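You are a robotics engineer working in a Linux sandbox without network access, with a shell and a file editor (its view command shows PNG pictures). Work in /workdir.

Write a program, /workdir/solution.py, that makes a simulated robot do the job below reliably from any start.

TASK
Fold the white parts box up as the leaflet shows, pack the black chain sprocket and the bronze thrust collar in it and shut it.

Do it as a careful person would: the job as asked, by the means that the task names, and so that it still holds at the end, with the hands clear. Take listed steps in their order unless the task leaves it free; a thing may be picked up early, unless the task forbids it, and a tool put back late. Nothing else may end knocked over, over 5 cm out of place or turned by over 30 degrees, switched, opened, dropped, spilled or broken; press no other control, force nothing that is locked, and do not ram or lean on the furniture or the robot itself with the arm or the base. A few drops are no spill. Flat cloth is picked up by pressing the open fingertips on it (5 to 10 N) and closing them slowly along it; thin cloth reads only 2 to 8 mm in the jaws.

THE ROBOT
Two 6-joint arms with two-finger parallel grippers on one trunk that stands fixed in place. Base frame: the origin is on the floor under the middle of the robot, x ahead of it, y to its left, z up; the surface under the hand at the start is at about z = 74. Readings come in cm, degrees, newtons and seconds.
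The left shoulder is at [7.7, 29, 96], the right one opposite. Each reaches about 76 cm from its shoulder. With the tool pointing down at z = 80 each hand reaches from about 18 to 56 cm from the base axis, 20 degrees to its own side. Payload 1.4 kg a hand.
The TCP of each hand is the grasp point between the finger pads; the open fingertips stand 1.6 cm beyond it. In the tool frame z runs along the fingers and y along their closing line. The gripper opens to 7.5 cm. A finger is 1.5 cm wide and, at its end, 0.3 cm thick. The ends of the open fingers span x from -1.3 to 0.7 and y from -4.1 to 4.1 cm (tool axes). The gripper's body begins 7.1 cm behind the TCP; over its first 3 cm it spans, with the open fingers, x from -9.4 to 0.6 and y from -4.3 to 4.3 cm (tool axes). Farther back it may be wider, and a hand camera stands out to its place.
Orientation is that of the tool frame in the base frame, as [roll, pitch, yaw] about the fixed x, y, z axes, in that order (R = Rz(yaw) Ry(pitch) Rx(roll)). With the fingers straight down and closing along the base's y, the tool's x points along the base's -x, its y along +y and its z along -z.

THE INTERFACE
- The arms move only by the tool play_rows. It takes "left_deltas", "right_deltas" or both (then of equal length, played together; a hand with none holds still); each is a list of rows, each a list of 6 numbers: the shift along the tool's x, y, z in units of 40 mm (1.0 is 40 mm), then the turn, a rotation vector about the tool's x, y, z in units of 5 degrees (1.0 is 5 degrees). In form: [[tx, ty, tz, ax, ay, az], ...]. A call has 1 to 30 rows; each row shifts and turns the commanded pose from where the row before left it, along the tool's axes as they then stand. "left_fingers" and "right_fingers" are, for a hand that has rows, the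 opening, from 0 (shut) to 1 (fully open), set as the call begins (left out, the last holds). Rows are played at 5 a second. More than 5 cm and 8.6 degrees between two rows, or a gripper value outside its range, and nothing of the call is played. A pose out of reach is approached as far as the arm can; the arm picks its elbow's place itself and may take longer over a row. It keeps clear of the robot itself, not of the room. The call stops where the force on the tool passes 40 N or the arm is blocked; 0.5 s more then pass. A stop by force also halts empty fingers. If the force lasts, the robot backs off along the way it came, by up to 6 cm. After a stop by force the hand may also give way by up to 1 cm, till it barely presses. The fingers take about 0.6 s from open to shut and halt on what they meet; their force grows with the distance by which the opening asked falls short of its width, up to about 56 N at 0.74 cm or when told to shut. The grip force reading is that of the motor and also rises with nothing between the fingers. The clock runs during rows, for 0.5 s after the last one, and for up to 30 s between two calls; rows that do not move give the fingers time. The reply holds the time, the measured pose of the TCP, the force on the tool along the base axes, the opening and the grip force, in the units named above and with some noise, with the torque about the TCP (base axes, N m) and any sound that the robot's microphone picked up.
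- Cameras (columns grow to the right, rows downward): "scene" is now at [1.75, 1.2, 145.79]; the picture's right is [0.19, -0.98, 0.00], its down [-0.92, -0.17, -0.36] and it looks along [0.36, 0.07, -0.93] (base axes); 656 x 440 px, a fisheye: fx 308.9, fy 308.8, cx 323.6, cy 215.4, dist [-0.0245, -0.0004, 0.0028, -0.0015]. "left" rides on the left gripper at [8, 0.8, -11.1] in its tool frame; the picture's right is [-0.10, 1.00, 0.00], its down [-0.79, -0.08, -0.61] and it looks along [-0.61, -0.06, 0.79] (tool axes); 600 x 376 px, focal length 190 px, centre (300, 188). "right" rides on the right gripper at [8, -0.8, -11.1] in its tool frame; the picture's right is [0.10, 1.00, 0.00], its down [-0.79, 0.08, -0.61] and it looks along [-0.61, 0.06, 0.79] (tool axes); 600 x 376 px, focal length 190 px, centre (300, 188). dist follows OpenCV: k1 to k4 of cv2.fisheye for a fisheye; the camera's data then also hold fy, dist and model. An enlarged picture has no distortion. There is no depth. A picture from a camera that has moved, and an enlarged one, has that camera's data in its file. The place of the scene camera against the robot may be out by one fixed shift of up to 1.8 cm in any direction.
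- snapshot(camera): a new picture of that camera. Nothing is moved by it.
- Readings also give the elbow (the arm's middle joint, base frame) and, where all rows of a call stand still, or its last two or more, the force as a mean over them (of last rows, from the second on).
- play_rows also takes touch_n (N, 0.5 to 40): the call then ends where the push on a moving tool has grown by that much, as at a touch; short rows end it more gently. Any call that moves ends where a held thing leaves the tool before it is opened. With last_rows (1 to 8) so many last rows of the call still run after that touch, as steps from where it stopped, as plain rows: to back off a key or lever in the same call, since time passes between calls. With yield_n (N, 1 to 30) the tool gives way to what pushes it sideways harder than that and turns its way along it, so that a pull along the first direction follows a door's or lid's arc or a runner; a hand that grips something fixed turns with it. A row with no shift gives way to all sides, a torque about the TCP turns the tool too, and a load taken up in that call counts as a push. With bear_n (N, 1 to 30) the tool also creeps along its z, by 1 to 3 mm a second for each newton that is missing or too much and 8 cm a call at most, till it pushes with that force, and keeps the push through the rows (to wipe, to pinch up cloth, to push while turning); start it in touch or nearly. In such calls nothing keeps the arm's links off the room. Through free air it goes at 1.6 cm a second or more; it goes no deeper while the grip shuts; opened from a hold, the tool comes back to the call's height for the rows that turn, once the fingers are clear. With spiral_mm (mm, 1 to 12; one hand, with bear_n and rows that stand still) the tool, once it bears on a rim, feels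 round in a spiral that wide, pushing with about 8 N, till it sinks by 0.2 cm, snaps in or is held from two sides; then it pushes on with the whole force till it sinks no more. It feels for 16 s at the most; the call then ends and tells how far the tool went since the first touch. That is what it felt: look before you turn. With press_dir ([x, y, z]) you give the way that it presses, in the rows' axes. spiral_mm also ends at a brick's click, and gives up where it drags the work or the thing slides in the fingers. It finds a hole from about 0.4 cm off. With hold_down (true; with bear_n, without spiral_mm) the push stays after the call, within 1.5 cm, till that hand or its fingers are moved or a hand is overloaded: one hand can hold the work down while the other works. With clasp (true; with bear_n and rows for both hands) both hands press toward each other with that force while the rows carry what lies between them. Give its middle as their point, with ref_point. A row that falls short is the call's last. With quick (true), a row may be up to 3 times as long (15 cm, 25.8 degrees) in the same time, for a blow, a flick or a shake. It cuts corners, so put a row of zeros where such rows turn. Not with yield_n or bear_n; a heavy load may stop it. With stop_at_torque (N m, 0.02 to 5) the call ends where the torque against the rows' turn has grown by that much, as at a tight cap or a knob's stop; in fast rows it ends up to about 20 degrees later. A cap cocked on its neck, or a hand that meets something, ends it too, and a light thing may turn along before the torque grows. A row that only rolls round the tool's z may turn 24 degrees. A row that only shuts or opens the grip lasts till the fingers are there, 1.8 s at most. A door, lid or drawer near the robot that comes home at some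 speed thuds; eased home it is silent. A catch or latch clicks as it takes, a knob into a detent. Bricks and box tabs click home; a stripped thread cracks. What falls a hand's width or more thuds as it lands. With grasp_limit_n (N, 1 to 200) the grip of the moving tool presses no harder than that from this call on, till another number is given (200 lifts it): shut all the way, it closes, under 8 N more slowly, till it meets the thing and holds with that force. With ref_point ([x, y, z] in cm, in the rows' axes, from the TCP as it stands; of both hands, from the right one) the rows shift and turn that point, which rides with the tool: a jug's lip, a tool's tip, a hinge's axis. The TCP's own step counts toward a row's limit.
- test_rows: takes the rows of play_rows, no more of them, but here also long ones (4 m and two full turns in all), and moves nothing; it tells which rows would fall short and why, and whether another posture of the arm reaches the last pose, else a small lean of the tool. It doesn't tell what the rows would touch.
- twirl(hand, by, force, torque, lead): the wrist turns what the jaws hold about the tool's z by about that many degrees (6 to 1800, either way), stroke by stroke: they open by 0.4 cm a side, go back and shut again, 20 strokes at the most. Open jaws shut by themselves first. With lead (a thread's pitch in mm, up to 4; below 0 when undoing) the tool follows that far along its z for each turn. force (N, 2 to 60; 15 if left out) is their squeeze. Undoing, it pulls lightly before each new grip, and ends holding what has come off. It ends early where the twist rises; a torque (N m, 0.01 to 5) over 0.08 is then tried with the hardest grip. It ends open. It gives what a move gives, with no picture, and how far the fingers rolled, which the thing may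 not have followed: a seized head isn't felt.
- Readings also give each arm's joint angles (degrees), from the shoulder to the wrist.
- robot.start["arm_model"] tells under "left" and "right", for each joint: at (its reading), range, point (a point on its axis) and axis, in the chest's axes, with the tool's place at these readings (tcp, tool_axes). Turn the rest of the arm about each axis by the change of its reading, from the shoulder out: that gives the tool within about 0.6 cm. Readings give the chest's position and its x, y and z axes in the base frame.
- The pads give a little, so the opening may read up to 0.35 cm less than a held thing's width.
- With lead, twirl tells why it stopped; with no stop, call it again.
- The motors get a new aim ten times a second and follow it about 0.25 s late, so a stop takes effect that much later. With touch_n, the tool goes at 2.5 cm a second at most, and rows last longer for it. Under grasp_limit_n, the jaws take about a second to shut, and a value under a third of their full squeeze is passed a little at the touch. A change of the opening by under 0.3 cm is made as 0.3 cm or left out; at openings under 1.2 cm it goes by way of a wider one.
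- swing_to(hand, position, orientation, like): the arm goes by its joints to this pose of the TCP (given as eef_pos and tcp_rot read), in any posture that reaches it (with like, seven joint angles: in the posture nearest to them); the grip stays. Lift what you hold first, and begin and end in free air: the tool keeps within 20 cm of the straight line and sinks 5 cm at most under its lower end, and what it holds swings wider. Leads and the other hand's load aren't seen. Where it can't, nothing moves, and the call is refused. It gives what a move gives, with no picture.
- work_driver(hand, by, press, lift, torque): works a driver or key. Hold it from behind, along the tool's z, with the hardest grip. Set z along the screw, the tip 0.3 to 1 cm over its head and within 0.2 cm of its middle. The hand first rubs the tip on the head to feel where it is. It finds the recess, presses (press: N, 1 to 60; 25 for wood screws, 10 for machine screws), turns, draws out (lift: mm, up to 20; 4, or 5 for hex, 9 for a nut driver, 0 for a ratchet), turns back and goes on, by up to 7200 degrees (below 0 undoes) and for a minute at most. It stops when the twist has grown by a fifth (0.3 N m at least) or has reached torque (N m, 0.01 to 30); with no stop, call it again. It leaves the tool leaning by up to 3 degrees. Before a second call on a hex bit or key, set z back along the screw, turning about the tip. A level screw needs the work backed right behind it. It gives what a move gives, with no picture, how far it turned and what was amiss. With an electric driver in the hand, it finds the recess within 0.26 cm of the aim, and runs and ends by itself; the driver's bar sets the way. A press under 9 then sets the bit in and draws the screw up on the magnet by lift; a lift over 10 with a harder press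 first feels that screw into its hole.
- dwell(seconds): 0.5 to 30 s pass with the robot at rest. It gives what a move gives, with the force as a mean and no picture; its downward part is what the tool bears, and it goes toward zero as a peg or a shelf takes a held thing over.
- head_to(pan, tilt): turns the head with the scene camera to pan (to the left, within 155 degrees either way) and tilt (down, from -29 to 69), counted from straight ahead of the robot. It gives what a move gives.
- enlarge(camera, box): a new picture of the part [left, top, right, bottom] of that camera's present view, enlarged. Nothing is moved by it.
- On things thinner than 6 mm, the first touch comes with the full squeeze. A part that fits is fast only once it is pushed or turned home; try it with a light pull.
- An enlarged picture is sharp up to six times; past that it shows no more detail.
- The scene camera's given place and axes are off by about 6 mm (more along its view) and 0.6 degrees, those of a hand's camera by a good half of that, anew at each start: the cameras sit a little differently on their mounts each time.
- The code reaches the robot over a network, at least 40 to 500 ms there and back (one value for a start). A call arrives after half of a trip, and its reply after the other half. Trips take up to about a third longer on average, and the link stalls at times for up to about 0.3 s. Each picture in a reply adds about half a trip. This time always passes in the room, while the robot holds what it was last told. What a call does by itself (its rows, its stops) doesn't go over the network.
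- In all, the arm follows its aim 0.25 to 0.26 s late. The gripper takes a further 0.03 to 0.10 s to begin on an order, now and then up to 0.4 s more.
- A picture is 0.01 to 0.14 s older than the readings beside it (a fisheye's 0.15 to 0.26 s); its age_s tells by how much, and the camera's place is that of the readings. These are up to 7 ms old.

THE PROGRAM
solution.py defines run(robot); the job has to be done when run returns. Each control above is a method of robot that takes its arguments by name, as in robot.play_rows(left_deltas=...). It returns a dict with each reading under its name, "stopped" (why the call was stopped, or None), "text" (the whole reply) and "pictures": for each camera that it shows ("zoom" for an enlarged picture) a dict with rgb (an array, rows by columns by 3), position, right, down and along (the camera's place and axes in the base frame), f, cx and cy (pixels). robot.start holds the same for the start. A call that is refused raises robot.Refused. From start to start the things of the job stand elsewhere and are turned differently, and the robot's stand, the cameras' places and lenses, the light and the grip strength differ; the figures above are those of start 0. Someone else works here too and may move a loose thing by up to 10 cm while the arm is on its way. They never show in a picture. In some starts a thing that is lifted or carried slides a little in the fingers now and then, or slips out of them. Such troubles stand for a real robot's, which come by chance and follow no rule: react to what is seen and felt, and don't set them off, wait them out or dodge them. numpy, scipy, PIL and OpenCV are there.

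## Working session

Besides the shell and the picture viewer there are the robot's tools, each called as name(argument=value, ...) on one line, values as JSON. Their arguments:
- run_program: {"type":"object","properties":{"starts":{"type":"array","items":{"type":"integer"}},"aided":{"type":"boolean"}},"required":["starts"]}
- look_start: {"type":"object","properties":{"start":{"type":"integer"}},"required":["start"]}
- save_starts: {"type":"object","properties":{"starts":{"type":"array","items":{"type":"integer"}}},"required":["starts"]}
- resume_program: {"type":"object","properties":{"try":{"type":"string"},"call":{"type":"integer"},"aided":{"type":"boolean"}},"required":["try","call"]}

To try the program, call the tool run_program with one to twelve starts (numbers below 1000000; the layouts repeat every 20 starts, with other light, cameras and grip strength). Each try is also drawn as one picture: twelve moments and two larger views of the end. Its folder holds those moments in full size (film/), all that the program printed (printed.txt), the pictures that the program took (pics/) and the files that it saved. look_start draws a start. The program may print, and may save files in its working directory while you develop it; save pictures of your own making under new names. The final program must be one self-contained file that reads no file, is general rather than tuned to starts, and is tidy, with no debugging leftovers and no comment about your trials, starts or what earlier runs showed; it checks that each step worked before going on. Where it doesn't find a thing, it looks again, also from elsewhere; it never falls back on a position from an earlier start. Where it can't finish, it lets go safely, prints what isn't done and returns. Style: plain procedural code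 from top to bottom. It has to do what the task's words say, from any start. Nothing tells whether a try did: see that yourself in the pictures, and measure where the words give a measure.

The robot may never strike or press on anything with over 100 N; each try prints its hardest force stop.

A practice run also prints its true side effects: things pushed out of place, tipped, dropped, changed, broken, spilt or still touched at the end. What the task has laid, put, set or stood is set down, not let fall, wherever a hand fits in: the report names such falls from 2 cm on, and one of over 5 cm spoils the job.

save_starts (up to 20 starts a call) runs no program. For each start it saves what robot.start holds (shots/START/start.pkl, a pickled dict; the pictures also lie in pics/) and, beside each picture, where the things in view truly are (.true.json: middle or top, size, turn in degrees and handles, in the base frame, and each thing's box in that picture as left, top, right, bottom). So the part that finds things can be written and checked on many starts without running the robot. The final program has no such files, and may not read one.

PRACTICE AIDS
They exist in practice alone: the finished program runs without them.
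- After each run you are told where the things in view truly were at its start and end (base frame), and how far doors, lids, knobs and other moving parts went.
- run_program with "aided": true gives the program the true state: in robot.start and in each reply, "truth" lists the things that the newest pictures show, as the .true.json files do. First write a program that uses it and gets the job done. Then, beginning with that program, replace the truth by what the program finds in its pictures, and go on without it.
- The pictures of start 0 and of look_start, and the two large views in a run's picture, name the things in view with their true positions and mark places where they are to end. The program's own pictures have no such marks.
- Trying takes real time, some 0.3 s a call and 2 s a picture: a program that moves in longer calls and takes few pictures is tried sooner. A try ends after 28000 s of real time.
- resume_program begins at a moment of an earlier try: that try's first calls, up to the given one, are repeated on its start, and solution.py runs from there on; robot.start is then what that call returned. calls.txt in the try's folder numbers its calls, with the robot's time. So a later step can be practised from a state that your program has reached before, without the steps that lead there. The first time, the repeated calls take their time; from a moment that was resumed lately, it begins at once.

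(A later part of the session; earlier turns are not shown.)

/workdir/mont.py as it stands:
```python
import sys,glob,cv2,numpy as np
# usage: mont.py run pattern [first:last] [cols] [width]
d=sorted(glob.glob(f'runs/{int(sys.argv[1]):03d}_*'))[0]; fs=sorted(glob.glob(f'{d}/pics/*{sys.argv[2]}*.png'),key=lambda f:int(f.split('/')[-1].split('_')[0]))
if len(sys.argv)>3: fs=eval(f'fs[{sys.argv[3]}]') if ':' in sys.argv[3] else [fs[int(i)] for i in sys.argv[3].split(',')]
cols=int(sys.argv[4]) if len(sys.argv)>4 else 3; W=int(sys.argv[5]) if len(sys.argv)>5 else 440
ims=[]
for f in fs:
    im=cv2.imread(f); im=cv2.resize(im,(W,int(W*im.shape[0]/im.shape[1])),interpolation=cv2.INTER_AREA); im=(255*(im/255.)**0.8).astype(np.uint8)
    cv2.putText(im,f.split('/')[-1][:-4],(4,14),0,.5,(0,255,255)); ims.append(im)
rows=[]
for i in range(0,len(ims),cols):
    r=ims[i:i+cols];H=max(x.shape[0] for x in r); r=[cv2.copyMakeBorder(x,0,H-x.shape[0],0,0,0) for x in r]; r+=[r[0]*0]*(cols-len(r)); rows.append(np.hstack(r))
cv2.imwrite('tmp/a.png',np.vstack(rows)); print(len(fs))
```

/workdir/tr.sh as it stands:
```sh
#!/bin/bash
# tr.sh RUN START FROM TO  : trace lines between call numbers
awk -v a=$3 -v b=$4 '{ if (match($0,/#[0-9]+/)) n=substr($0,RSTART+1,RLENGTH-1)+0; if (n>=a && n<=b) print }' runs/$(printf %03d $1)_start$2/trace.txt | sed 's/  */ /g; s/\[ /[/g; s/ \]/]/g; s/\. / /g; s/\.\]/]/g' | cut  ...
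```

resume_program(try="098_start100", call=328, aided=true)

```text
start 100: the program ran to its end; ended at 932 s after 108 calls; force stops 0; side effects: none; picture: runs/110_start100/film.png
truly, at the start (base frame, cm): white parts box middle [39.0, 14.9, 74.1], turned 6.0 degrees; black chain sprocket middle [40.5, -20.7, 74.8], turned -58.0 degrees; white parts box inside top [39.0, 15.1, 74.3], turned 6.0 degrees; bronze thrust collar middle [61.5, -8.5, 74.8], turned -108.0 degrees; white parts box left side middle [28.7, 13.7, 74.1], turned to -0.0 degrees (shut 90.0, open 0.0); white parts box left front ear middle [29.8, 3.6, 74.1], turned to -0.0 degrees (shut 90.0, open 0.0); white parts box left back ear middle [27.6, 23.9, 74.1], turned to 0.0 degrees (shut 90.0, open 0.0); white parts box front wall middle [40.2, 4.5, 74.1], turned to -0.0 degrees (shut 90.0, open 0.0); white parts box wall top middle [40.5, 1.5, 74.1], turned to -0.0 degrees (shut 90.0, open 0.0); white parts box back wall middle [37.9, 25.3, 74.1], turned to -0.0 degrees (shut 90.0, open 0.0); white parts box inner wall middle [40.9, -1.6, 74.1], turned to -0.0 degrees (shut 90.0, open 0.0); white parts box right side middle [49.4, 16.1, 74.1], turned to -0.0 degrees (shut 90.0, open 0.0); white parts box right front ear middle [50.5, 5.9, 74.1], turned to -0.0 degrees (shut 90.0, open 0.0); white parts box left lid wing middle [27.5, 34.4, 74.1], turned to 0.0 degrees (shut 90.0, open 0.0); white parts box right back ear middle [48.2, 26.3, 74.1], turned to 0.0 degrees (shut 90.0, open 0.0); white parts box lid middle [36.8, 35.1, 74.1], turned to 0.0 degrees (shut 90.0, open 0.0)
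truly, at the end (base frame, cm): white parts box middle [37.1, 2.9, 74.1], turned -6.0 degrees; black chain sprocket middle [40.0, -33.2, 74.8], turned -78.0 degrees; white parts box inside top [37.2, 3.1, 74.3], turned -6.0 degrees; bronze thrust collar middle [46.6, -26.1, 74.8], turned -116.0 degrees; white parts box lid flap middle [38.8, 17.8, 90.8], turned to 22.5 degrees (shut 90.0, open 0.0); white parts box left lid wing middle [29.5, 18.2, 81.8], turned to -0.9 degrees (shut 90.0, open 0.0); white parts box lid middle [38.7, 17.1, 81.5], turned to 77.4 degrees (shut 90.0, open 0.0); white parts box right lid wing middle [48.0, 16.2, 81.8], turned to -0.7 degrees (shut 90.0, open 0.0); white parts box left back ear middle [33.3, 10.8, 76.9], turned to 88.0 degrees (shut 90.0, open 0.0); white parts box back wall middle [38.3, 13.3, 74.3], turned to 3.2 degrees (shut 90.0, open 0.0); white parts box right back ear middle [42.7, 9.8, 76.9], turned to 86.5 degrees (shut 90.0, open 0.0); white parts box wall top middle [36.3, -4.4, 79.7], turned to 84.9 degrees (shut 90.0, open 0.0); white parts box left side middle [29.5, 3.7, 76.9], turned to 90.1 degrees (shut 90.0, open 0.0); white parts box front wall middle [36.3, -4.7, 76.9], turned to 89.5 degrees (shut 90.0, open 0.0); white parts box inner wall middle [36.4, -4.0, 77.0], turned to 94.4 degrees (shut 90.0, open 0.0)
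truly, parts that move: white parts box left side turns from 90 (shut) to 0 (open) degrees: -0 at the start, -0 to 133.3 on the way, 90.1 at the end; white parts box left front ear turns from 90 (shut) to 0 (open) degrees: -0 at the start, -0 to 146.1 on the way, 90 at the end; white parts box left back ear turns from 90 (shut) to 0 (open) degrees: 0 at the start, 0 to 150.1 on the way, 88 at the end; white parts box front wall turns from 90 (shut) to 0 (open) degrees: -0 at the start, -0.1 to 90.5 on the way, 89.5 at the end; white parts box wall top turns from 90 (shut) to 0 (open) degrees: -0 at the start, -0.3 to 86.2 on the way, 84.9 at the end; white parts box back wall turns from 90 (shut) to 0 (open) degrees: -0 at the start, -3.1 to 12.6 on the way, 3.2 at the end; white parts box inner wall turns from 90 (shut) to 0 (open) degrees: -0 at the start, -0 to 126.9 on the way, 94.4 at the end; white parts box right side turns from 90 (shut) to 0 (open) degrees: -0 at the start, -0 to 128.3 on the way, 89 at the end
FAILED the back wall won't stay up
931 #436 end front=90 top=85 inner=94 back=3 lid=77 flap=22 s-=90 e-+=88 e++=86 B[37.1, 2.9, 74.1],-6,0
real 1146
```

```bash
cd /workdir; ./tr.sh 110 100 338 372 200; ls runs/110_start100/pics | head -30; python3 mont.py 110 zoom 0:4 2 600
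```

```text
#338 pick_up:12 l [-3.2 28.4 1.6] d [-0.1 0.6 0.4] F [-3 3 18] op 4.28 g 15 top=85 inner=94 flap=47 s-=91 e--=90 e-+=88 s+=89 e++=86 B[33.9, 3.1, 74.2],-5,0
#339 unpin:1 l [-3.2 29.7 2.5] d [-0.2 0.9 0.4] F [4 -1 4] op 7.45 g 0 top=85 inner=94 flap=24 s-=91 e--=90 e-+=88 s+=89 e++=86 B[33.9, 3.1, 74.2],-5,0
#340 unpin:2 l [-3.2 30.3 5.3] d [-0.2 0.4 -0.2] F [-1 1 -2] op 7.51 g 0 top=85 inner=94 flap=24 s-=91 e--=90 e-+=88 s+=89 e++=86 B[33.9, 3.0, 74.1],-5,0
== 697 #340 pick_up flap l 1.2 top=85 inner=94 flap=24 s-=91 e--=90 e-+=88 s+=89 e++=86 B[33.9, 3.0, 74.1],-5,0
#341 travel:12 l [-3.2 29.2 10.1] d [-0.3 0.5 -0.1] F [-1 -0 -2] op 7.51 g 0 front=90 top=85 inner=94 flap=24 s-=91 e-+=88 s+=89 e++=86 B[33.9, 3.0, 74.1],-5,0
 look 1 #342 l ok=True 189/0.88 dpose [0.7 0.3] 0.3 {} 0.4s top=85 inner=94 flap=24 s-=91 e--=90 e-+=88 s+=89 e++=86 B[33.9, 3.0, 74.1],-5,0
#343 park:4 l [-10 34 23.6] d [-0.4 0.2 -0.1] F [-0 -2 -2] op 7.51 g 0 front=90 top=85 inner=94 flap=24 e--=90 e-+=88 e+-=90 e++=86 B[33.9, 3.0, 74.1],-5,0
#344 travel:12 r [-8 0 9] d [-0.5 0.3 0.3] F [-2 -5 -0] op 7.51 g 0 front=90 top=85 inner=94 s-=91 e--=90 e-+=88 s+=89 e+-=90 e++=86 B[33.9, 3.0, 74.1],-5,0
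 look 2 #345 r ok=True 94/0.75 dpose [0.6 0.1] 0.6 {} 0.2s front=90 top=85 inner=94 s-=91 e--=90 e-+=88 s+=89 e+-=90 e++=86 B[33.9, 3.0, 74.1],-5,0
#346 carry:4 r [-8 0 3.2] d [-0.5 0.4 0.2] F [-0 1 1] op 7.51 g 0 front=90 top=85 inner=94 s-=91 e--=90 e-+=88 s+=89 e+-=90 e++=86 B[33.9, 3.0, 74.1],-5,0
#347 carry:5 r [-8 0 3.2] d [-0.5 0.4 0.1] F [0 -0 5] op 0.20 g 56 front=90 top=85 inner=94 s-=90 e--=90 e-+=88 s+=89 e+-=90 e++=86 B[33.1, 3.3, 74.2],-4,0
#348 carry:9 r [-8 0 3.2] d [-0.3 0.2 0.3] F [-4 -5 0] op 0.20 g 56 front=90 top=85 inner=94 s-=90 e--=90 e-+=88 s+=89 e+-=90 e++=86 B[36.9, 3.0, 74.4],-5,0
#349 carry:10 r [-8 0 3.2] d [-0.2 0.1 0.3] F [-5 -6 0] op 4.01 g 0 front=90 top=85 inner=94 s-=90 e--=90 e-+=88 s+=89 e+-=90 e++=86 B[36.9, 3.0, 74.2],-5,0
== 716 #349 carry [38 3 -0.1] front=90 top=85 inner=94 s-=90 e--=90 e-+=88 s+=89 e+-=90 e++=86 B[36.9, 3.0, 74.2],-5,0
#350 shift_box:23 r [-8 0 9] d [-0.1 -0 -0.3] F [-1 0 -3] op 4.01 g 0 front=90 top=85 inner=94 s-=90 e--=90 e-+=88 s+=89 e+-=90 e++=86 B[36.9, 3.0, 74.2],-5,0
 look 3 #351 r ok=True 97/0.91 dpose [0.6 -0.1] 0.4 {} 0.1s front=90 top=85 inner=94 s-=90 e--=90 e-+=88 s+=89 e+-=90 e++=86 B[36.9, 3.0, 74.2],-5,0
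#352 park:4 r [-6.5 -42.8 23.5] d [-0.4 -0.5 0.2] F [3 -1 1] op 4.01 g 0 front=90 top=85 inner=94 flap=24 s-=90 e--=90 e-+=88 e++=86 B[36.9, 3.0, 74.2],-5,0
#353 travel:12 l [-4 7 17] d [-0.3 0.1 0.5] F [3 -0 1] op 7.51 g 0 front=90 top=85 inner=94 s-=90 e--=90 e-+=88 s+=89 e+-=90 e++=86 B[36.9, 3.0, 74.2],-5,0
 look 4 #354 l ok=True 236/0.84 dpose [0.5 0.1] 0.5 {} 0.1s front=90 top=85 inner=94 s-=90 e--=90 e-+=88 s+=89 e+-=90 e++=86 B[36.9, 3.0, 74.2],-5,0
#355 travel:12 l [-1.2 35.8 12] d [-0.6 0.5 -0.1] F [-2 -5 1] op 0.00 g 43 top=85 flap=24 s-=90 e--=90 e-+=88 s+=89 e++=86 B[36.9, 3.0, 74.2],-5,0
#356 travel:6 r [-1 -37.5 23.6] d [-0.5 -0.5 0.1] F [2 -1 0] op 4.01 g 0 front=90 top=85 inner=94 flap=24 e--=90 e-+=88 e+-=90 e++=86 B[36.9, 3.0, 74.2],-5,0
#357 travel:12 r [-0.7 -8.3 8] d [-0.9 0.2 0.4] F [-0 -0 3] op 0.00 g 43 front=90 top=85 inner=94 flap=24 s-=90 e--=90 e-+=88 s+=89 e+-=90 e++=86 B[36.9, 3.0, 74.2],-5,0
#358 touch_down:2 r [-1.2 -6.9 7.1] d [-0.4 0.2 0.5] F [1 1 2] op 0.00 g 43 front=90 top=85 inner=94 flap=24 s-=90 e--=90 e-+=88 s+=89 e+-=90 e++=86 B[36.9, 3.0, 74.2],-5,0
#359 touch_down:3 r [-1.2 -6.9 6.1] d [-0.5 -0.1 -0.1] F [0 -3 15] op 0.00 g 43 front=90 top=85 inner=94 flap=24 s-=90 e--=90 e-+=88 s+=89 e+-=90 e++=86 B[36.9, 3.0, 74.1],-5,0
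#360 push_back_up:8 l [-1.2 34.8 2.3] d [-0.3 0.2 -0.1] F [-0 1 2] op 0.00 g 42 front=90 top=85 inner=94 flap=24 s-=90 e--=90 e-+=88 s+=89 e+-=90 e++=86 B[36.9, 3.0, 74.1],-5,0
#361 push_back_up:9 l [-1.2 25 6] d [-0.1 0.5 -0.2] F [1 4 -3] op 0.00 g 43 front=90 top=85 inner=94 lid=12 flap=33 s-=90 e--=90 e-+=88 s+=89 e+-=90 B[36.9, 3.0, 74.2],-5,0
#364 push_back_up:10 l [-1.2 8 4.9] d [0.2 0.6 0.8] F [-8 8 12] op 0.00 g 43 front=90 top=85 inner=94 back=7 lid=132 flap=22 s-=90 e-+=89 s+=89 e++=90 B[37.0, 2.9, 74.1],-6,0
#365 push_back_up:11 l [-1.2 8 4.9] d [0.2 0.5 0.8] F [-7 11 10] op 0.00 g 43 front=90 top=85 inner=94 back=7 lid=132 flap=22 s-=90 e-+=89 s+=89 e++=90 B[37.1, 2.9, 74.1],-6,0
#367 push_back_up:12 l [-1.2 28 12] d [-0.2 0.3 -0.1] F [-2 -4 1] op 0.00 g 43 front=90 top=85 inner=94 back=3 lid=75 flap=22 s-=90 e-+=88 s+=89 e++=86 B[37.1, 2.9, 74.1],-6,0
#368 release_blank:1 r [-1.2 -6.9 6.6] d [-0.4 -0.3 -0.4] F [-0 0 -2] op 0.00 g 42 front=90 top=85 inner=94 back=3 lid=75 flap=22 s-=90 e-+=88 s+=89 e++=86 B[37.1, 2.9, 74.1],-6,0
#369 release_blank:2 r [-0.7 -8.3 8] d [0 -0.3 0.1] F [0 1 -3] op 0.00 g 43 front=90 top=85 inner=94 back=3 lid=75 flap=22 s-=90 e-+=88 s+=89 e++=86 B[37.1, 2.9, 74.1],-6,0
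#370 park:4 r [-1 -37.5 23.6] d [0.1 -0.4 0.2] F [1 0 -2] op 0.00 g 43 front=90 top=85 inner=94 back=3 lid=75 flap=22 s-=90 e-+=88 s+=89 e++=86 B[37.1, 2.9, 74.1],-6,0
== 767 #370 push_back_up lid l front=90 top=85 inner=94 back=3 lid=75 flap=22 s-=90 e-+=88 s+=89 e++=86 B[37.1, 2.9, 74.1],-6,0
#371 rise:5 l [-1.2 28 24] d [-0.1 0.1 -0.1] F [0 -1 -2] op 0.00 g 43 front=90 top=85 inner=94 back=3 lid=75 flap=22 s-=90 e-+=88 s+=89 e++=86 B[37.1, 2.9, 74.1],-6,0
#372 travel:10 l [-4 7 24] d [-0.4 0 0.1] F [1 1 -2] op 0.00 g 43 front=90 top=85 inner=94 back=3 lid=75 flap=22 s-=90 e-+=88 s+=89 e++=86 B[37.1, 2.9, 74.1],-6,0
380_left.json
380_left.png
391_left.json
391_left.png
395_right.json
395_right.png
401_right.json
401_right.png
404_left.json
404_left.png
413_scene.json
413_scene.png
414_zoom.json
414_zoom.png
417_zoom.json
417_zoom.png
425_left.json
425_left.png
435_zoom.json
435_zoom.png
438_zoom.json
438_zoom.png
446_left.json
446_left.png
456_zoom.json
456_zoom.png
459_zoom.json
459_zoom.png
468_left.json
468_left.png
4
```

View /workdir/tmp/a.png

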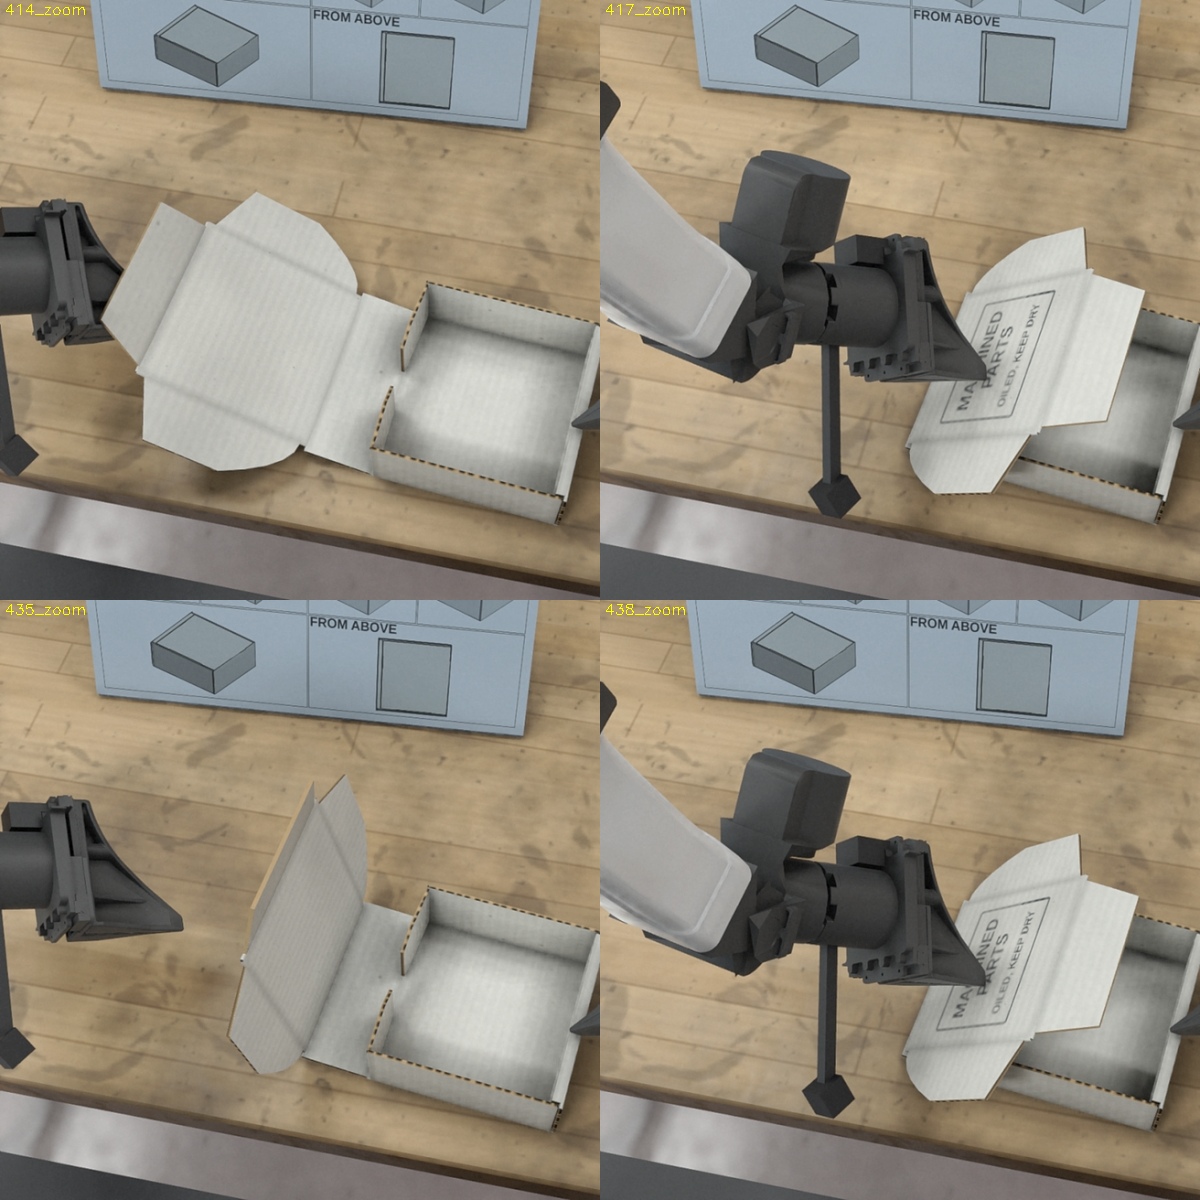

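```bash
cd /workdir && ls && wc -l src/* && cat src/i_rise.py
```

```text
__pycache__
b.sh
ck.py
dev
dry.py
mont.py
pics
runs
shots
solution.py
src
src_038
src_039
src_041
src_042
src_048
src_049
src_058
src_075
src_082
src_083
src_087
src_094
src_095
src_098
src_103
src_105
src_109
start0
tmp
tr.sh
trace.txt
  136 src/a_arm.py
  113 src/b_box.py
  200 src/c_motion.py
  298 src/d_vision.py
  155 src/e_plan.py
  156 src/f_look.py
  137 src/g_fold.py
  221 src/h_two.py
  167 src/i_rise.py
  172 src/k_pack.py
  124 src/l_lid.py
   17 src/m_steps.py
   34 src/n_main.py
   19 src/z_run.py
 1949 total


# ---------------------------------------------------------------- raising the back wall, folding the wings and the flap

LID_RESTS = {"back": 48, "lid": 8}  # about where the raised lid springs back to
PUSH_AT = 6.2  # how far from its hinge the lid is pushed
# The angles of the back wall and the lid, the tool's lean and its opening, and where it pushes.
BACK_PATH = ((40, 10, -55, 0, PUSH_AT), (60, 20, -52, 0, 4), (78, 20, -46, 0, 1.5), (90, 0, -42, 0, -0.7))
WING_START, WING_END = 10, 165
WING_LEAST = 91  # the wings have to lean in a little, or they land on the side walls
FLAP_BENT = np.array([35, 0, 105])  # the angles of the back wall, the lid and its flap as that is overbent
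FLAP_LEAST = 50  # the flap is left springy: by pressing on the front wall it keeps the lid shut


def facing_lid(side, near):
    """A pose over the box from where the camera sees the raised lid and the wing on one side; near is the robot's."""
    u, v, height, heading, lean, towards = (4, 7, 17, 90, 30, 55) if side == near else (-7, 9, 15, 45, 10, 30)
    return np.array([u * near, v, height]), pointing(90 - heading * near, lean, 90 - towards * near)


def doubt_lid(*names):
    """Notes that the raised lid may have settled elsewhere, and these of its edges at any angle."""
    S.doubt = {"back": (24, 66), "lid": (-3, 27), **dict.fromkeys(names, (0, 114))}
    loosen(POSE, [0.75, 0.75, 0.03])


def tilted(way, point, lean):
    """A pose of the hand at the lid, which also leans towards the robot to spare its wrist."""
    return point + 1.2 * pointing(way.heading)[:, 0], leaning(way, lean) @ spin(1, -0.2 - 0.007 * abs(lean))


def by_flap(way, back, lid, flap, radius=2.6):
    """The pose with the fingers along the lid's flap."""
    point = on_panel("flap", [0, 27.49 + radius, 0], {"back": back, "lid": lid, "flap": flap})[0]
    return tilted(way, point, back + lid + flap - 90)


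def under_lid(way, v, height):
    return tilted(way, np.array([0, v, height]), BACK_PATH[0][2])


def on_lid(way, back, lid, lean, opening=OPEN, radius=PUSH_AT):
    """The pose with the inner fingertip on the lid's outer face."""
    point = on_panel("lid", [0, 13.14 + radius, -HALF_CARD - 0.15], {"back": back, "lid": lid})[0]
    return tilted(way, point + slope(way, lean) * opening / 2, lean)


def ways_at_lid(list_poses):
    """Each way to take a list of poses at the lid while the other hand holds the box by its front wall."""
    ways = []
    for arm, near, turn in product(S.arms.values(), (1, -1), (0, 20)):
        way = SimpleNamespace(arm=arm, name="lid", heading=90 - 90 * near, out=np.array([0, 1.0, 0]))
        way.front = partial(at_front, 90 - turn * near, u=1.2 * near)
        way.ready, way.hold = facing_lid(near, near), way.front()
        poses, holds = list_poses(way)
        holds = [over(way.hold)] + [way.hold] * (len(poses) - len(holds)) + holds
        way.poses = [(arm, [way.ready] + poses, 6), (other(arm), holds, 0)]
        ways.append(way)
    return ways


def poses_to_raise(way):
    return [under_lid(way, 34, 1), under_lid(way, 28, 12)] + [on_lid(way, *state) for state in BACK_PATH], []


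def push_back_up(way):
    """Slides the shut fingers under the lid by its tipped flap, pushes the back wall upright and holds it so."""
    arm, (_, v, height) = way.arm, on_panel("flap", [0, 32.2, 0], {})[0]
    low = np.clip(height - 5, 0.8, 8)
    travel(arm, *under_lid(way, v + 4, 12), 0)
    hold_blank(way)
    S.doubt = {"back": (0, 66), "lid": (-3, 27)}
    assume(LID_RESTS, list(LID_RESTS.values()))
    move(arm, [under_lid(way, v + 3, low + 1.5)])
    move(arm, [under_lid(way, v + 2, low), under_lid(way, v - 2.5, low), under_lid(way, 25, 6)], speed=4)
    move(arm, [on_lid(way, *state) for state in BACK_PATH], speed=5)
    move(arm, [on_lid(way, *BACK_PATH[-1])], force=[0, -3, 0], rows=HOLD_ROWS + 6)
    move(arm, [on_lid(way, *state) for state in BACK_PATH[2::-1]] + [under_lid(way, 28, 12)], force=[0, 0, 0])
    release_blank(way)
    expect("back", LID_RESTS["back"])


def raise_back(ways):
    """Raises the back wall with the lid until it stays about half way up."""
    for _ in range(4):
        mend_ears()
        if not lid_up():
            fold_flap(ways_to_fold("flap", low_only=True), 15, 60)
        way = arrive(ways)
        if angle("back") > 38:
            return
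        push_back_up(way)
    raise Failed("the back wall won't stay up")


def on_wing(way, degrees, up=0, creases=LID_RESTS):
    """The pose with the fingers astride the wing's far corner, slanting so that they fit between it and the lid."""
    s = way.name[1]
    point, turn = on_panel(way.name, [s * 10.7, 23.9, 0], {way.name: degrees, **creases})
    R = turn @ spin(2, -0.3 * s) @ [[-s, 0, 0], [0, 0, -1], [0, -s, 0]]
    return point - up * R[:, 2], R


def ways_to_wing(side):
    ways = []
    for arm, near, heading in product(S.arms.values(), (1, -1), (70, 90, 110)):
        way = SimpleNamespace(arm=arm, name=("wing", side), ready=facing_lid(side, near), hold=at_front(heading))
        poses = [on_wing(way, x) for x in np.linspace(WING_START, WING_END, 4)]
        poses += [on_wing(way, WING_START, 5), on_wing(way, KEPT * WING_END, 5)]
        way.poses = [(arm, poses + [way.ready], 3.5), (other(arm), [way.hold] * 6 + [at_front(heading, -20, 9)], 0)]
        ways.append(way)
    return ways


def turn_wing(way, end):
    """Turns a wing in by its far corner and holds it overbent."""
    arm, start, rest = way.arm, max(angle(way.name), WING_START), KEPT * end
    travel(arm, *on_wing(way, start, 5, {}), 6 if start < 60 else 4)
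    hold_blank(way)
    move(arm, [on_wing(way, start, 0, {})], speed=6)
    move(arm, [on_wing(way, start, 0, {})], opening=0, rows=5, grasp_limit_n=45)
    doubt_lid(way.name, "flap")
    move(arm, [on_wing(way, x) for x in arc(start, end, 7.5)], turn_speed=40)
    move(arm, [on_wing(way, end)], rows=HOLD_ROWS + 6)
    move(arm, [on_wing(way, x) for x in arc(end, rest, 7.5)], turn_speed=40)
    move(arm, [on_wing(way, rest)], opening=3.5, rows=2)
    move(arm, [on_wing(way, rest, 5)])
    release_blank(way)
    assume([way.name], rest)


def fold_wing(ways):
    """Turns a wing of the raised lid in until it stays a little more than square to it."""
    name = ways[0].name
    for more in (0, 5, 10, 10, 10):
        way = arrive(ways)
        if angle(name) > WING_LEAST:
            return
        turn_wing(way, WING_END + more)
    raise Failed(f"the {name} won't stay in")


def poses_to_bend(way):
    return [by_flap(way, *LID_RESTS.values(), 15, 7), by_flap(way, *FLAP_BENT), by_flap(way, 40, 4, 60, 7)], []


def bend_flap(ways):
    """Takes the raised lid's flap by its end and overbends it until it stays bent in."""
    for more in (0, 8, 16, 16):
        way = arrive(ways)
        arm, start = way.arm, np.array([angle(name) for name in ("back", "lid", "flap")])
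        if start[2] > FLAP_LEAST:
            return
        end, rest = FLAP_BENT + [-more / 2, 0, more], np.array([42, 4, KEPT * (FLAP_BENT[2] + more)])
        travel(arm, *by_flap(way, *start, 7), 6)
        hold_blank(way)
        move(arm, [by_flap(way, *start)], speed=6)
        move(arm, [by_flap(way, *start)], opening=0, rows=5, grasp_limit_n=45)
        doubt_lid("flap")
        move(arm, [by_flap(way, *x) for x in np.linspace(start, end, 12)])
        move(arm, [by_flap(way, *end)], rows=HOLD_ROWS)
        move(arm, [by_flap(way, *x) for x in np.linspace(end, rest, 6)])
        move(arm, [by_flap(way, *rest)], opening=4, rows=2)
        move(arm, [by_flap(way, *rest, 7)])
        release_blank(way)
        assume(("back", "lid", "flap"), rest)
    raise Failed("the lid's flap won't stay bent")
```

```bash
cd /workdir && cat src_109/l_lid.py && cat src/m_steps.py && cat tmp/run_new.py && cat b.sh tr.sh
```

```text
# ---------------------------------------------------------------- shutting the lid

LIFTED = (54, 2, 70)  # the angles of the back wall, the lid and its flap as the lid is held up
PUSH_AT = 6.2  # how far from its hinge the lid is pushed
HOVER = 150  # the lid's slope as its flap is pushed in
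WATCH = (-12.5, 10.5)  # from where the other hand watches the lid
# The angles of the back wall and the lid, the tool's lean and its opening.
LID_PATH = ((40, 10, -55, 0), (60, 26, -52, 3.7), (75, 37, -46, OPEN), (92, 47, -42, OPEN), (92, 57, -43, OPEN))


def lid_slope():
    """The lid's angle to the table: 0 where it lies open, 180 where it is shut."""
    return angle("back") + angle("lid")


def lid_end():
    return on_panel("lid", [0, 27.49, 0], {})[0]


def tilted(way, point, lean):
    """A pose of the hand at the lid, which also leans towards the robot to spare its wrist."""
    return point + 1.2 * pointing(way.heading)[:, 0], leaning(way, lean) @ spin(1, -0.2 - 0.007 * abs(lean))


def by_flap(way, back, lid, flap, radius=2.6):
    """The pose with the fingers along the lid's flap."""
    point = on_panel("flap", [0, 27.49 + radius, 0], {"back": back, "lid": lid, "flap": flap})[0]
    return tilted(way, point, back + lid + flap - 90)


def under_lid(way, end, depth):
    """The pose with the shut fingers that far in under the lid's end."""
    lean = LID_PATH[0][2]
    point, inward = end + 1.8 * slope(way, lean), slope(way, lean - 90)
    return tilted(way, point + inward * min(depth, (point[2] - 1.1) / -inward[2]), lean)


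def on_lid(way, back, lid, lean, opening=OPEN):
    """The pose with the inner fingertip on the lid's outer face."""
    point = on_panel("lid", [0, 13.14 + PUSH_AT, -HALF_CARD - 0.15], {"back": back, "lid": lid})[0]
    return tilted(way, point + slope(way, lean) * opening / 2, lean)


def ways_to_shut():
    ways = []
    for arm, heading, turn in product(S.arms.values(), (0, 180), (0, 20)):
        way = SimpleNamespace(arm=arm, name="lid", heading=heading, out=np.array([0, 1.0, 0]))
        way.front = partial(at_front, 90 - turn * np.cos(np.radians(heading)), u=1.2 * np.cos(np.radians(heading)))
        way.ready = tilted(way, [0, 25, 18], 0)
        poses = [way.ready, by_flap(way, 0, 0, 56), by_flap(way, *LIFTED)]
        poses += [under_lid(way, np.array([0, 26, height]), depth) for height, depth in ((14, -2), (7, -2), (7, 6))]
        poses += [on_lid(way, *state) for state in LID_PATH[::2]] + [on_lid(way, 90, 78, -24), on_lid(way, 90, 90, -12)]
        holder = [way.front(-8, 9)] + [way.front()] * 7 + [way.front(-5.6, 9.5), way.front(-6.4), way.front(*WATCH)]
        way.poses = [(arm, poses, 6), (other(arm), holder, 0)]
        ways.append(way)
    return ways


def lift_lid(way):
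    """Lifts the lid by its flap until it stays well clear of the table."""
    arm = way.arm
    for _ in range(3):
        if lid_end()[2] > 4.2 or lid_slope() > 30:
            return
        start = np.array([angle(name) for name in ("back", "lid", "flap")])
        rest = np.array([24, 0, start[2]])
        S.doubt, S.safe_height = {"back": (0, 39), "lid": (0, 15)}, 16
        move(arm, [by_flap(way, *start, radius) for radius in (7, 2.6)], opening=4)
        move(arm, [by_flap(way, *start)], opening=0, rows=4, grasp_limit_n=30)
        move(arm, [by_flap(way, *x) for x in np.linspace(start, LIFTED, 8)], speed=10)
        move(arm, [by_flap(way, *LIFTED)], rows=HOLD_ROWS)
        move(arm, [by_flap(way, *x) for x in np.linspace(LIFTED, rest, 4)], speed=10)
        move(arm, [by_flap(way, *rest)], opening=4, rows=2)
        move(arm, [by_flap(way, *rest, 7), way.ready])
        expect("back", rest[0])
        look(arm)
    raise Failed("the lid won't stay up")


def inner_tip(way):
    """The tip of the finger that is on the lid, in the tool frame."""
    return TIP - [0, np.sign(way.ready[1][1, 1]) * OPEN / 2, 0]


def turn_lid(way, degrees, rows=6, **options):
    """Turns the hand on the lid about the lid's hinge, to this slope."""
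    arm, tip, hinge = way.arm, inner_tip(way), on_panel("lid", [0, 13.14, 0], {})[0]
    point, R = to_box(*pose_at(arm, arm.aim, tip))
    turns = spin(0, np.radians(degrees - way.slope) * np.arange(1, rows + 1) / rows)
    play(arm, aims_for(arm, *to_room(hinge + turns @ (point - hinge), turns @ R), tip), at=tip, **options)
    way.slope, S.x[SLOT["lid"]] = degrees, np.radians(degrees - angle("back"))


def watch_lid(way, **ranges):
    """Looks at the lid with the other hand's camera, these creases being in doubt. Gives its slope."""
    loosen(POSE, [0.6, 0.6, 0.02])
    view = picture(other(way.arm).hand)
    if not see(view, ranges) or lid_slope() > 161 and parts_inside(view):  # a shut lid has the open box's outline
        raise Failed("the lid isn't seen over the box")
    return lid_slope()


def at_flap(way, degrees):
    """The pose with the other hand's fingertips on the outer face of the flap at this angle."""
    point = on_panel("flap", [0, 27.49 + 3.5, -HALF_CARD], {"flap": degrees})[0]
    return way.front(point[1] - 0.43, point[2] - 0.34)


def swing_lid(way):
    """Pushes the back wall up and the lid over. The outer finger ends behind the wall, as a stop for the box."""
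    arm, holder = way.arm, other(way.arm)
    if lid_slope() < 60:
        point, R = under_lid(way, lid_end(), -2)
        move(arm, [(np.r_[point[:2], 16], R), (point, R), under_lid(way, lid_end(), 6)], opening=0)
    S.doubt, S.safe_height = {"back": (0, 90), "lid": (0, 96)}, 20
    for state in LID_PATH:
        move(arm, [on_lid(way, *state)], speed=6, opening=state[3])
    way.slope = HOVER
    assume(("back", *BACK_EARS, "lid"), [90, 90, 90, state[1]])
    move(holder, [way.front(-7.1, 6.9)], force=[0, 0, 0], rows=2)
    move(holder, [way.front(-12, 8), way.front(*WATCH)])


def push_flap(way, depth):
    """Pushes the flap in over the front wall and holds it so while both hands go down with the lid, then lets go."""
    holder = other(way.arm)
    poses = [at_flap(way, x) for x in arc(min(angle("flap"), 65) - 28, 120 + 16 * depth, 10)]
    move(holder, [way.front(WATCH[0], poses[0][0][2]), poses[0]])
    move(holder, poses[1:], speed=3)
    descent = [to_room(*way.front(depth + np.interp(height, [6, 6.7, 9], [-5.9, -5.4, -5.2]), height))
               for height in np.linspace(poses[-1][0][2], 6, 12)]
    rows = rows_for(holder, aims_for(holder, *map(np.array, zip(*descent))))
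    turn_lid(way, 162, len(rows), force=[0, 0, -1], **{holder.hand + "_deltas": rows})
    turn_lid(way, 166, 4, force=[0, 0, -3])
    move(holder, [way.front(-8, 6.6), way.front(-12, 8), way.front(*WATCH)], speed=5)
    turn_lid(way, 169, 3)
    turn_lid(way, HOVER, 10, force=[0, 0, 0])
    assume(["back"], 87)


def tuck_flap(way):
    """Works the flap in behind the front wall. Once it is there, the lid no longer rises with the hand."""
    depths = [0, 0.3, 0.6]
    for _ in range(12):
        seen = watch_lid(way, lid=(45, 93), flap=(45, 96))
        if seen > 161:
            return
        way.slope = seen
        if abs(seen - HOVER) > 3:
            turn_lid(way, HOVER)
        elif depths:
            push_flap(way, depths.pop(0))
        else:
            break
    raise Failed("the flap doesn't go in")


def press_home(way):
    """Presses the lid down flush with the walls or, if it won't stay so, as far as it goes."""
    arm, tip = way.arm, inner_tip(way)
    turn_lid(way, 181, 10)
    assume(["flap"], 90)
    point, R = to_box(*pose_at(arm, arm.aim, tip))
    for press in (2.5, 12):
        move(arm, [(point, R)], tip, speed=2, force=[0, 0, -press], rows=HOLD_ROWS + 6)
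        move(arm, [(point + [0, 0.3, 2.2], R)], tip, speed=2, force=[0, 0, 0], rows=10)
        if watch_lid(way, lid=(69, 96)) > 176.5:
            break
    move(arm, [(point + [0, 2, 8], R)], tip, rows=12)
    if watch_lid(way, lid=(39, 96)) < 174:
        raise Failed("the lid doesn't stay shut")
    S.doubt, S.safe_height = {}, 11


def shut_lid(ways):
    """Shuts the box; the other hand holds it down at first and then tucks the flap in."""
    mend_ears()
    way = arrive(ways)
    if lid_slope() > 174 and not parts_inside(picture(way.arm.hand)):
        return
    holder = other(way.arm)
    travel(holder, *way.front(-8, 9), 0, alone=False)
    touch_down(holder, way.front(), 12)
    loosen(POSE, [0.3, 0.3, 0.02])
    look(way.arm)
    held_at = where(holder)
    lift_lid(way)
    if where(holder)[2] < held_at[2] - 1:
        raise Failed("the holding hand has slipped off the front wall")
    swing_lid(way)
    flap = angle("flap")
    try:
        tuck_flap(way)
        press_home(way)
    except Failed:
        assume(("flap", *BACK_EARS), [flap, EAR_LEAST[1], EAR_LEAST[1]])  # an ear may have been in the way
        raise


# ---------------------------------------------------------------- the job

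def list_steps():
    """Each step's name, its function, the ways to do it and the angles for its flap."""
    far = 1 if np.cos(S.x[2]) > 0 else -1
    steps = [("creasing the inner wall", fold_flap, ways_to_fold("inner", low_only=True), 15)]
    steps += [("raising a side wall", fold_flap, ways_to_fold(("side", s)), SIDE_LEAST) for s in (far, -far)]
    steps += [("turning an ear in", fold_ear, ways_to_turn(("ear", s, t), on_blank(*hold)))
              for t, hold in ((-1, (20, 10)), (1, (-10.5, -30))) for s in (-far, far)]
    steps += [("rolling the front wall", roll_front, ways_to_roll())]
    steps += [("raising the back wall", raise_back, ways_at_lid(poses_to_raise))]
    steps += [("folding a wing", fold_wing, ways_to_wing(s)) for s in (far, -far)]
    steps += [("folding the lid's flap", bend_flap, ways_at_lid(poses_to_bend))]
    steps += [("packing the parts", pack, ways_to_pack())]
    return steps + [("shutting the lid", shut_lid, ways_at_lid(poses_to_shut))]
_play2=play
def play(arm,aims,**k):
    _play2(arm,aims,**k)
    f=sys._getframe(1)
    while f.f_code.co_name in('move','glide','<listcomp>','play'): f=f.f_back
    if (f.f_code.co_name,f.f_lineno-f.f_code.co_firstlineno) in ZOOMS: zoom((0,14,9),170)
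ZOOMS={('push_back_up',9),('push_back_up',11),('turn_wing',6),('turn_wing',9),('bend_flap',11),('bend_flap',14)}
def run(robot):
    def body():
        restore(robot,pick(robot)); do_steps(FIRST)
    finish(body)
#!/bin/bash
# dev build: all parts + debugging aids + stdin
cd /workdir; cat src/[a-y]_*.py dev/dbg0.py dev/dbg1.py - > solution.py
#!/bin/bash
# tr.sh RUN START FROM TO  : trace lines between call numbers
awk -v a=$3 -v b=$4 '{ if (match($0,/#[0-9]+/)) n=substr($0,RSTART+1,RLENGTH-1)+0; if (n>=a && n<=b) print }' runs/$(printf %03d $1)_start$2/trace.txt | sed 's/  */ /g; s/\[ /[/g; s/ \]/]/g; s/\. / /g; s/\.\]/]/g' | cut -c1-${5:-170}
```

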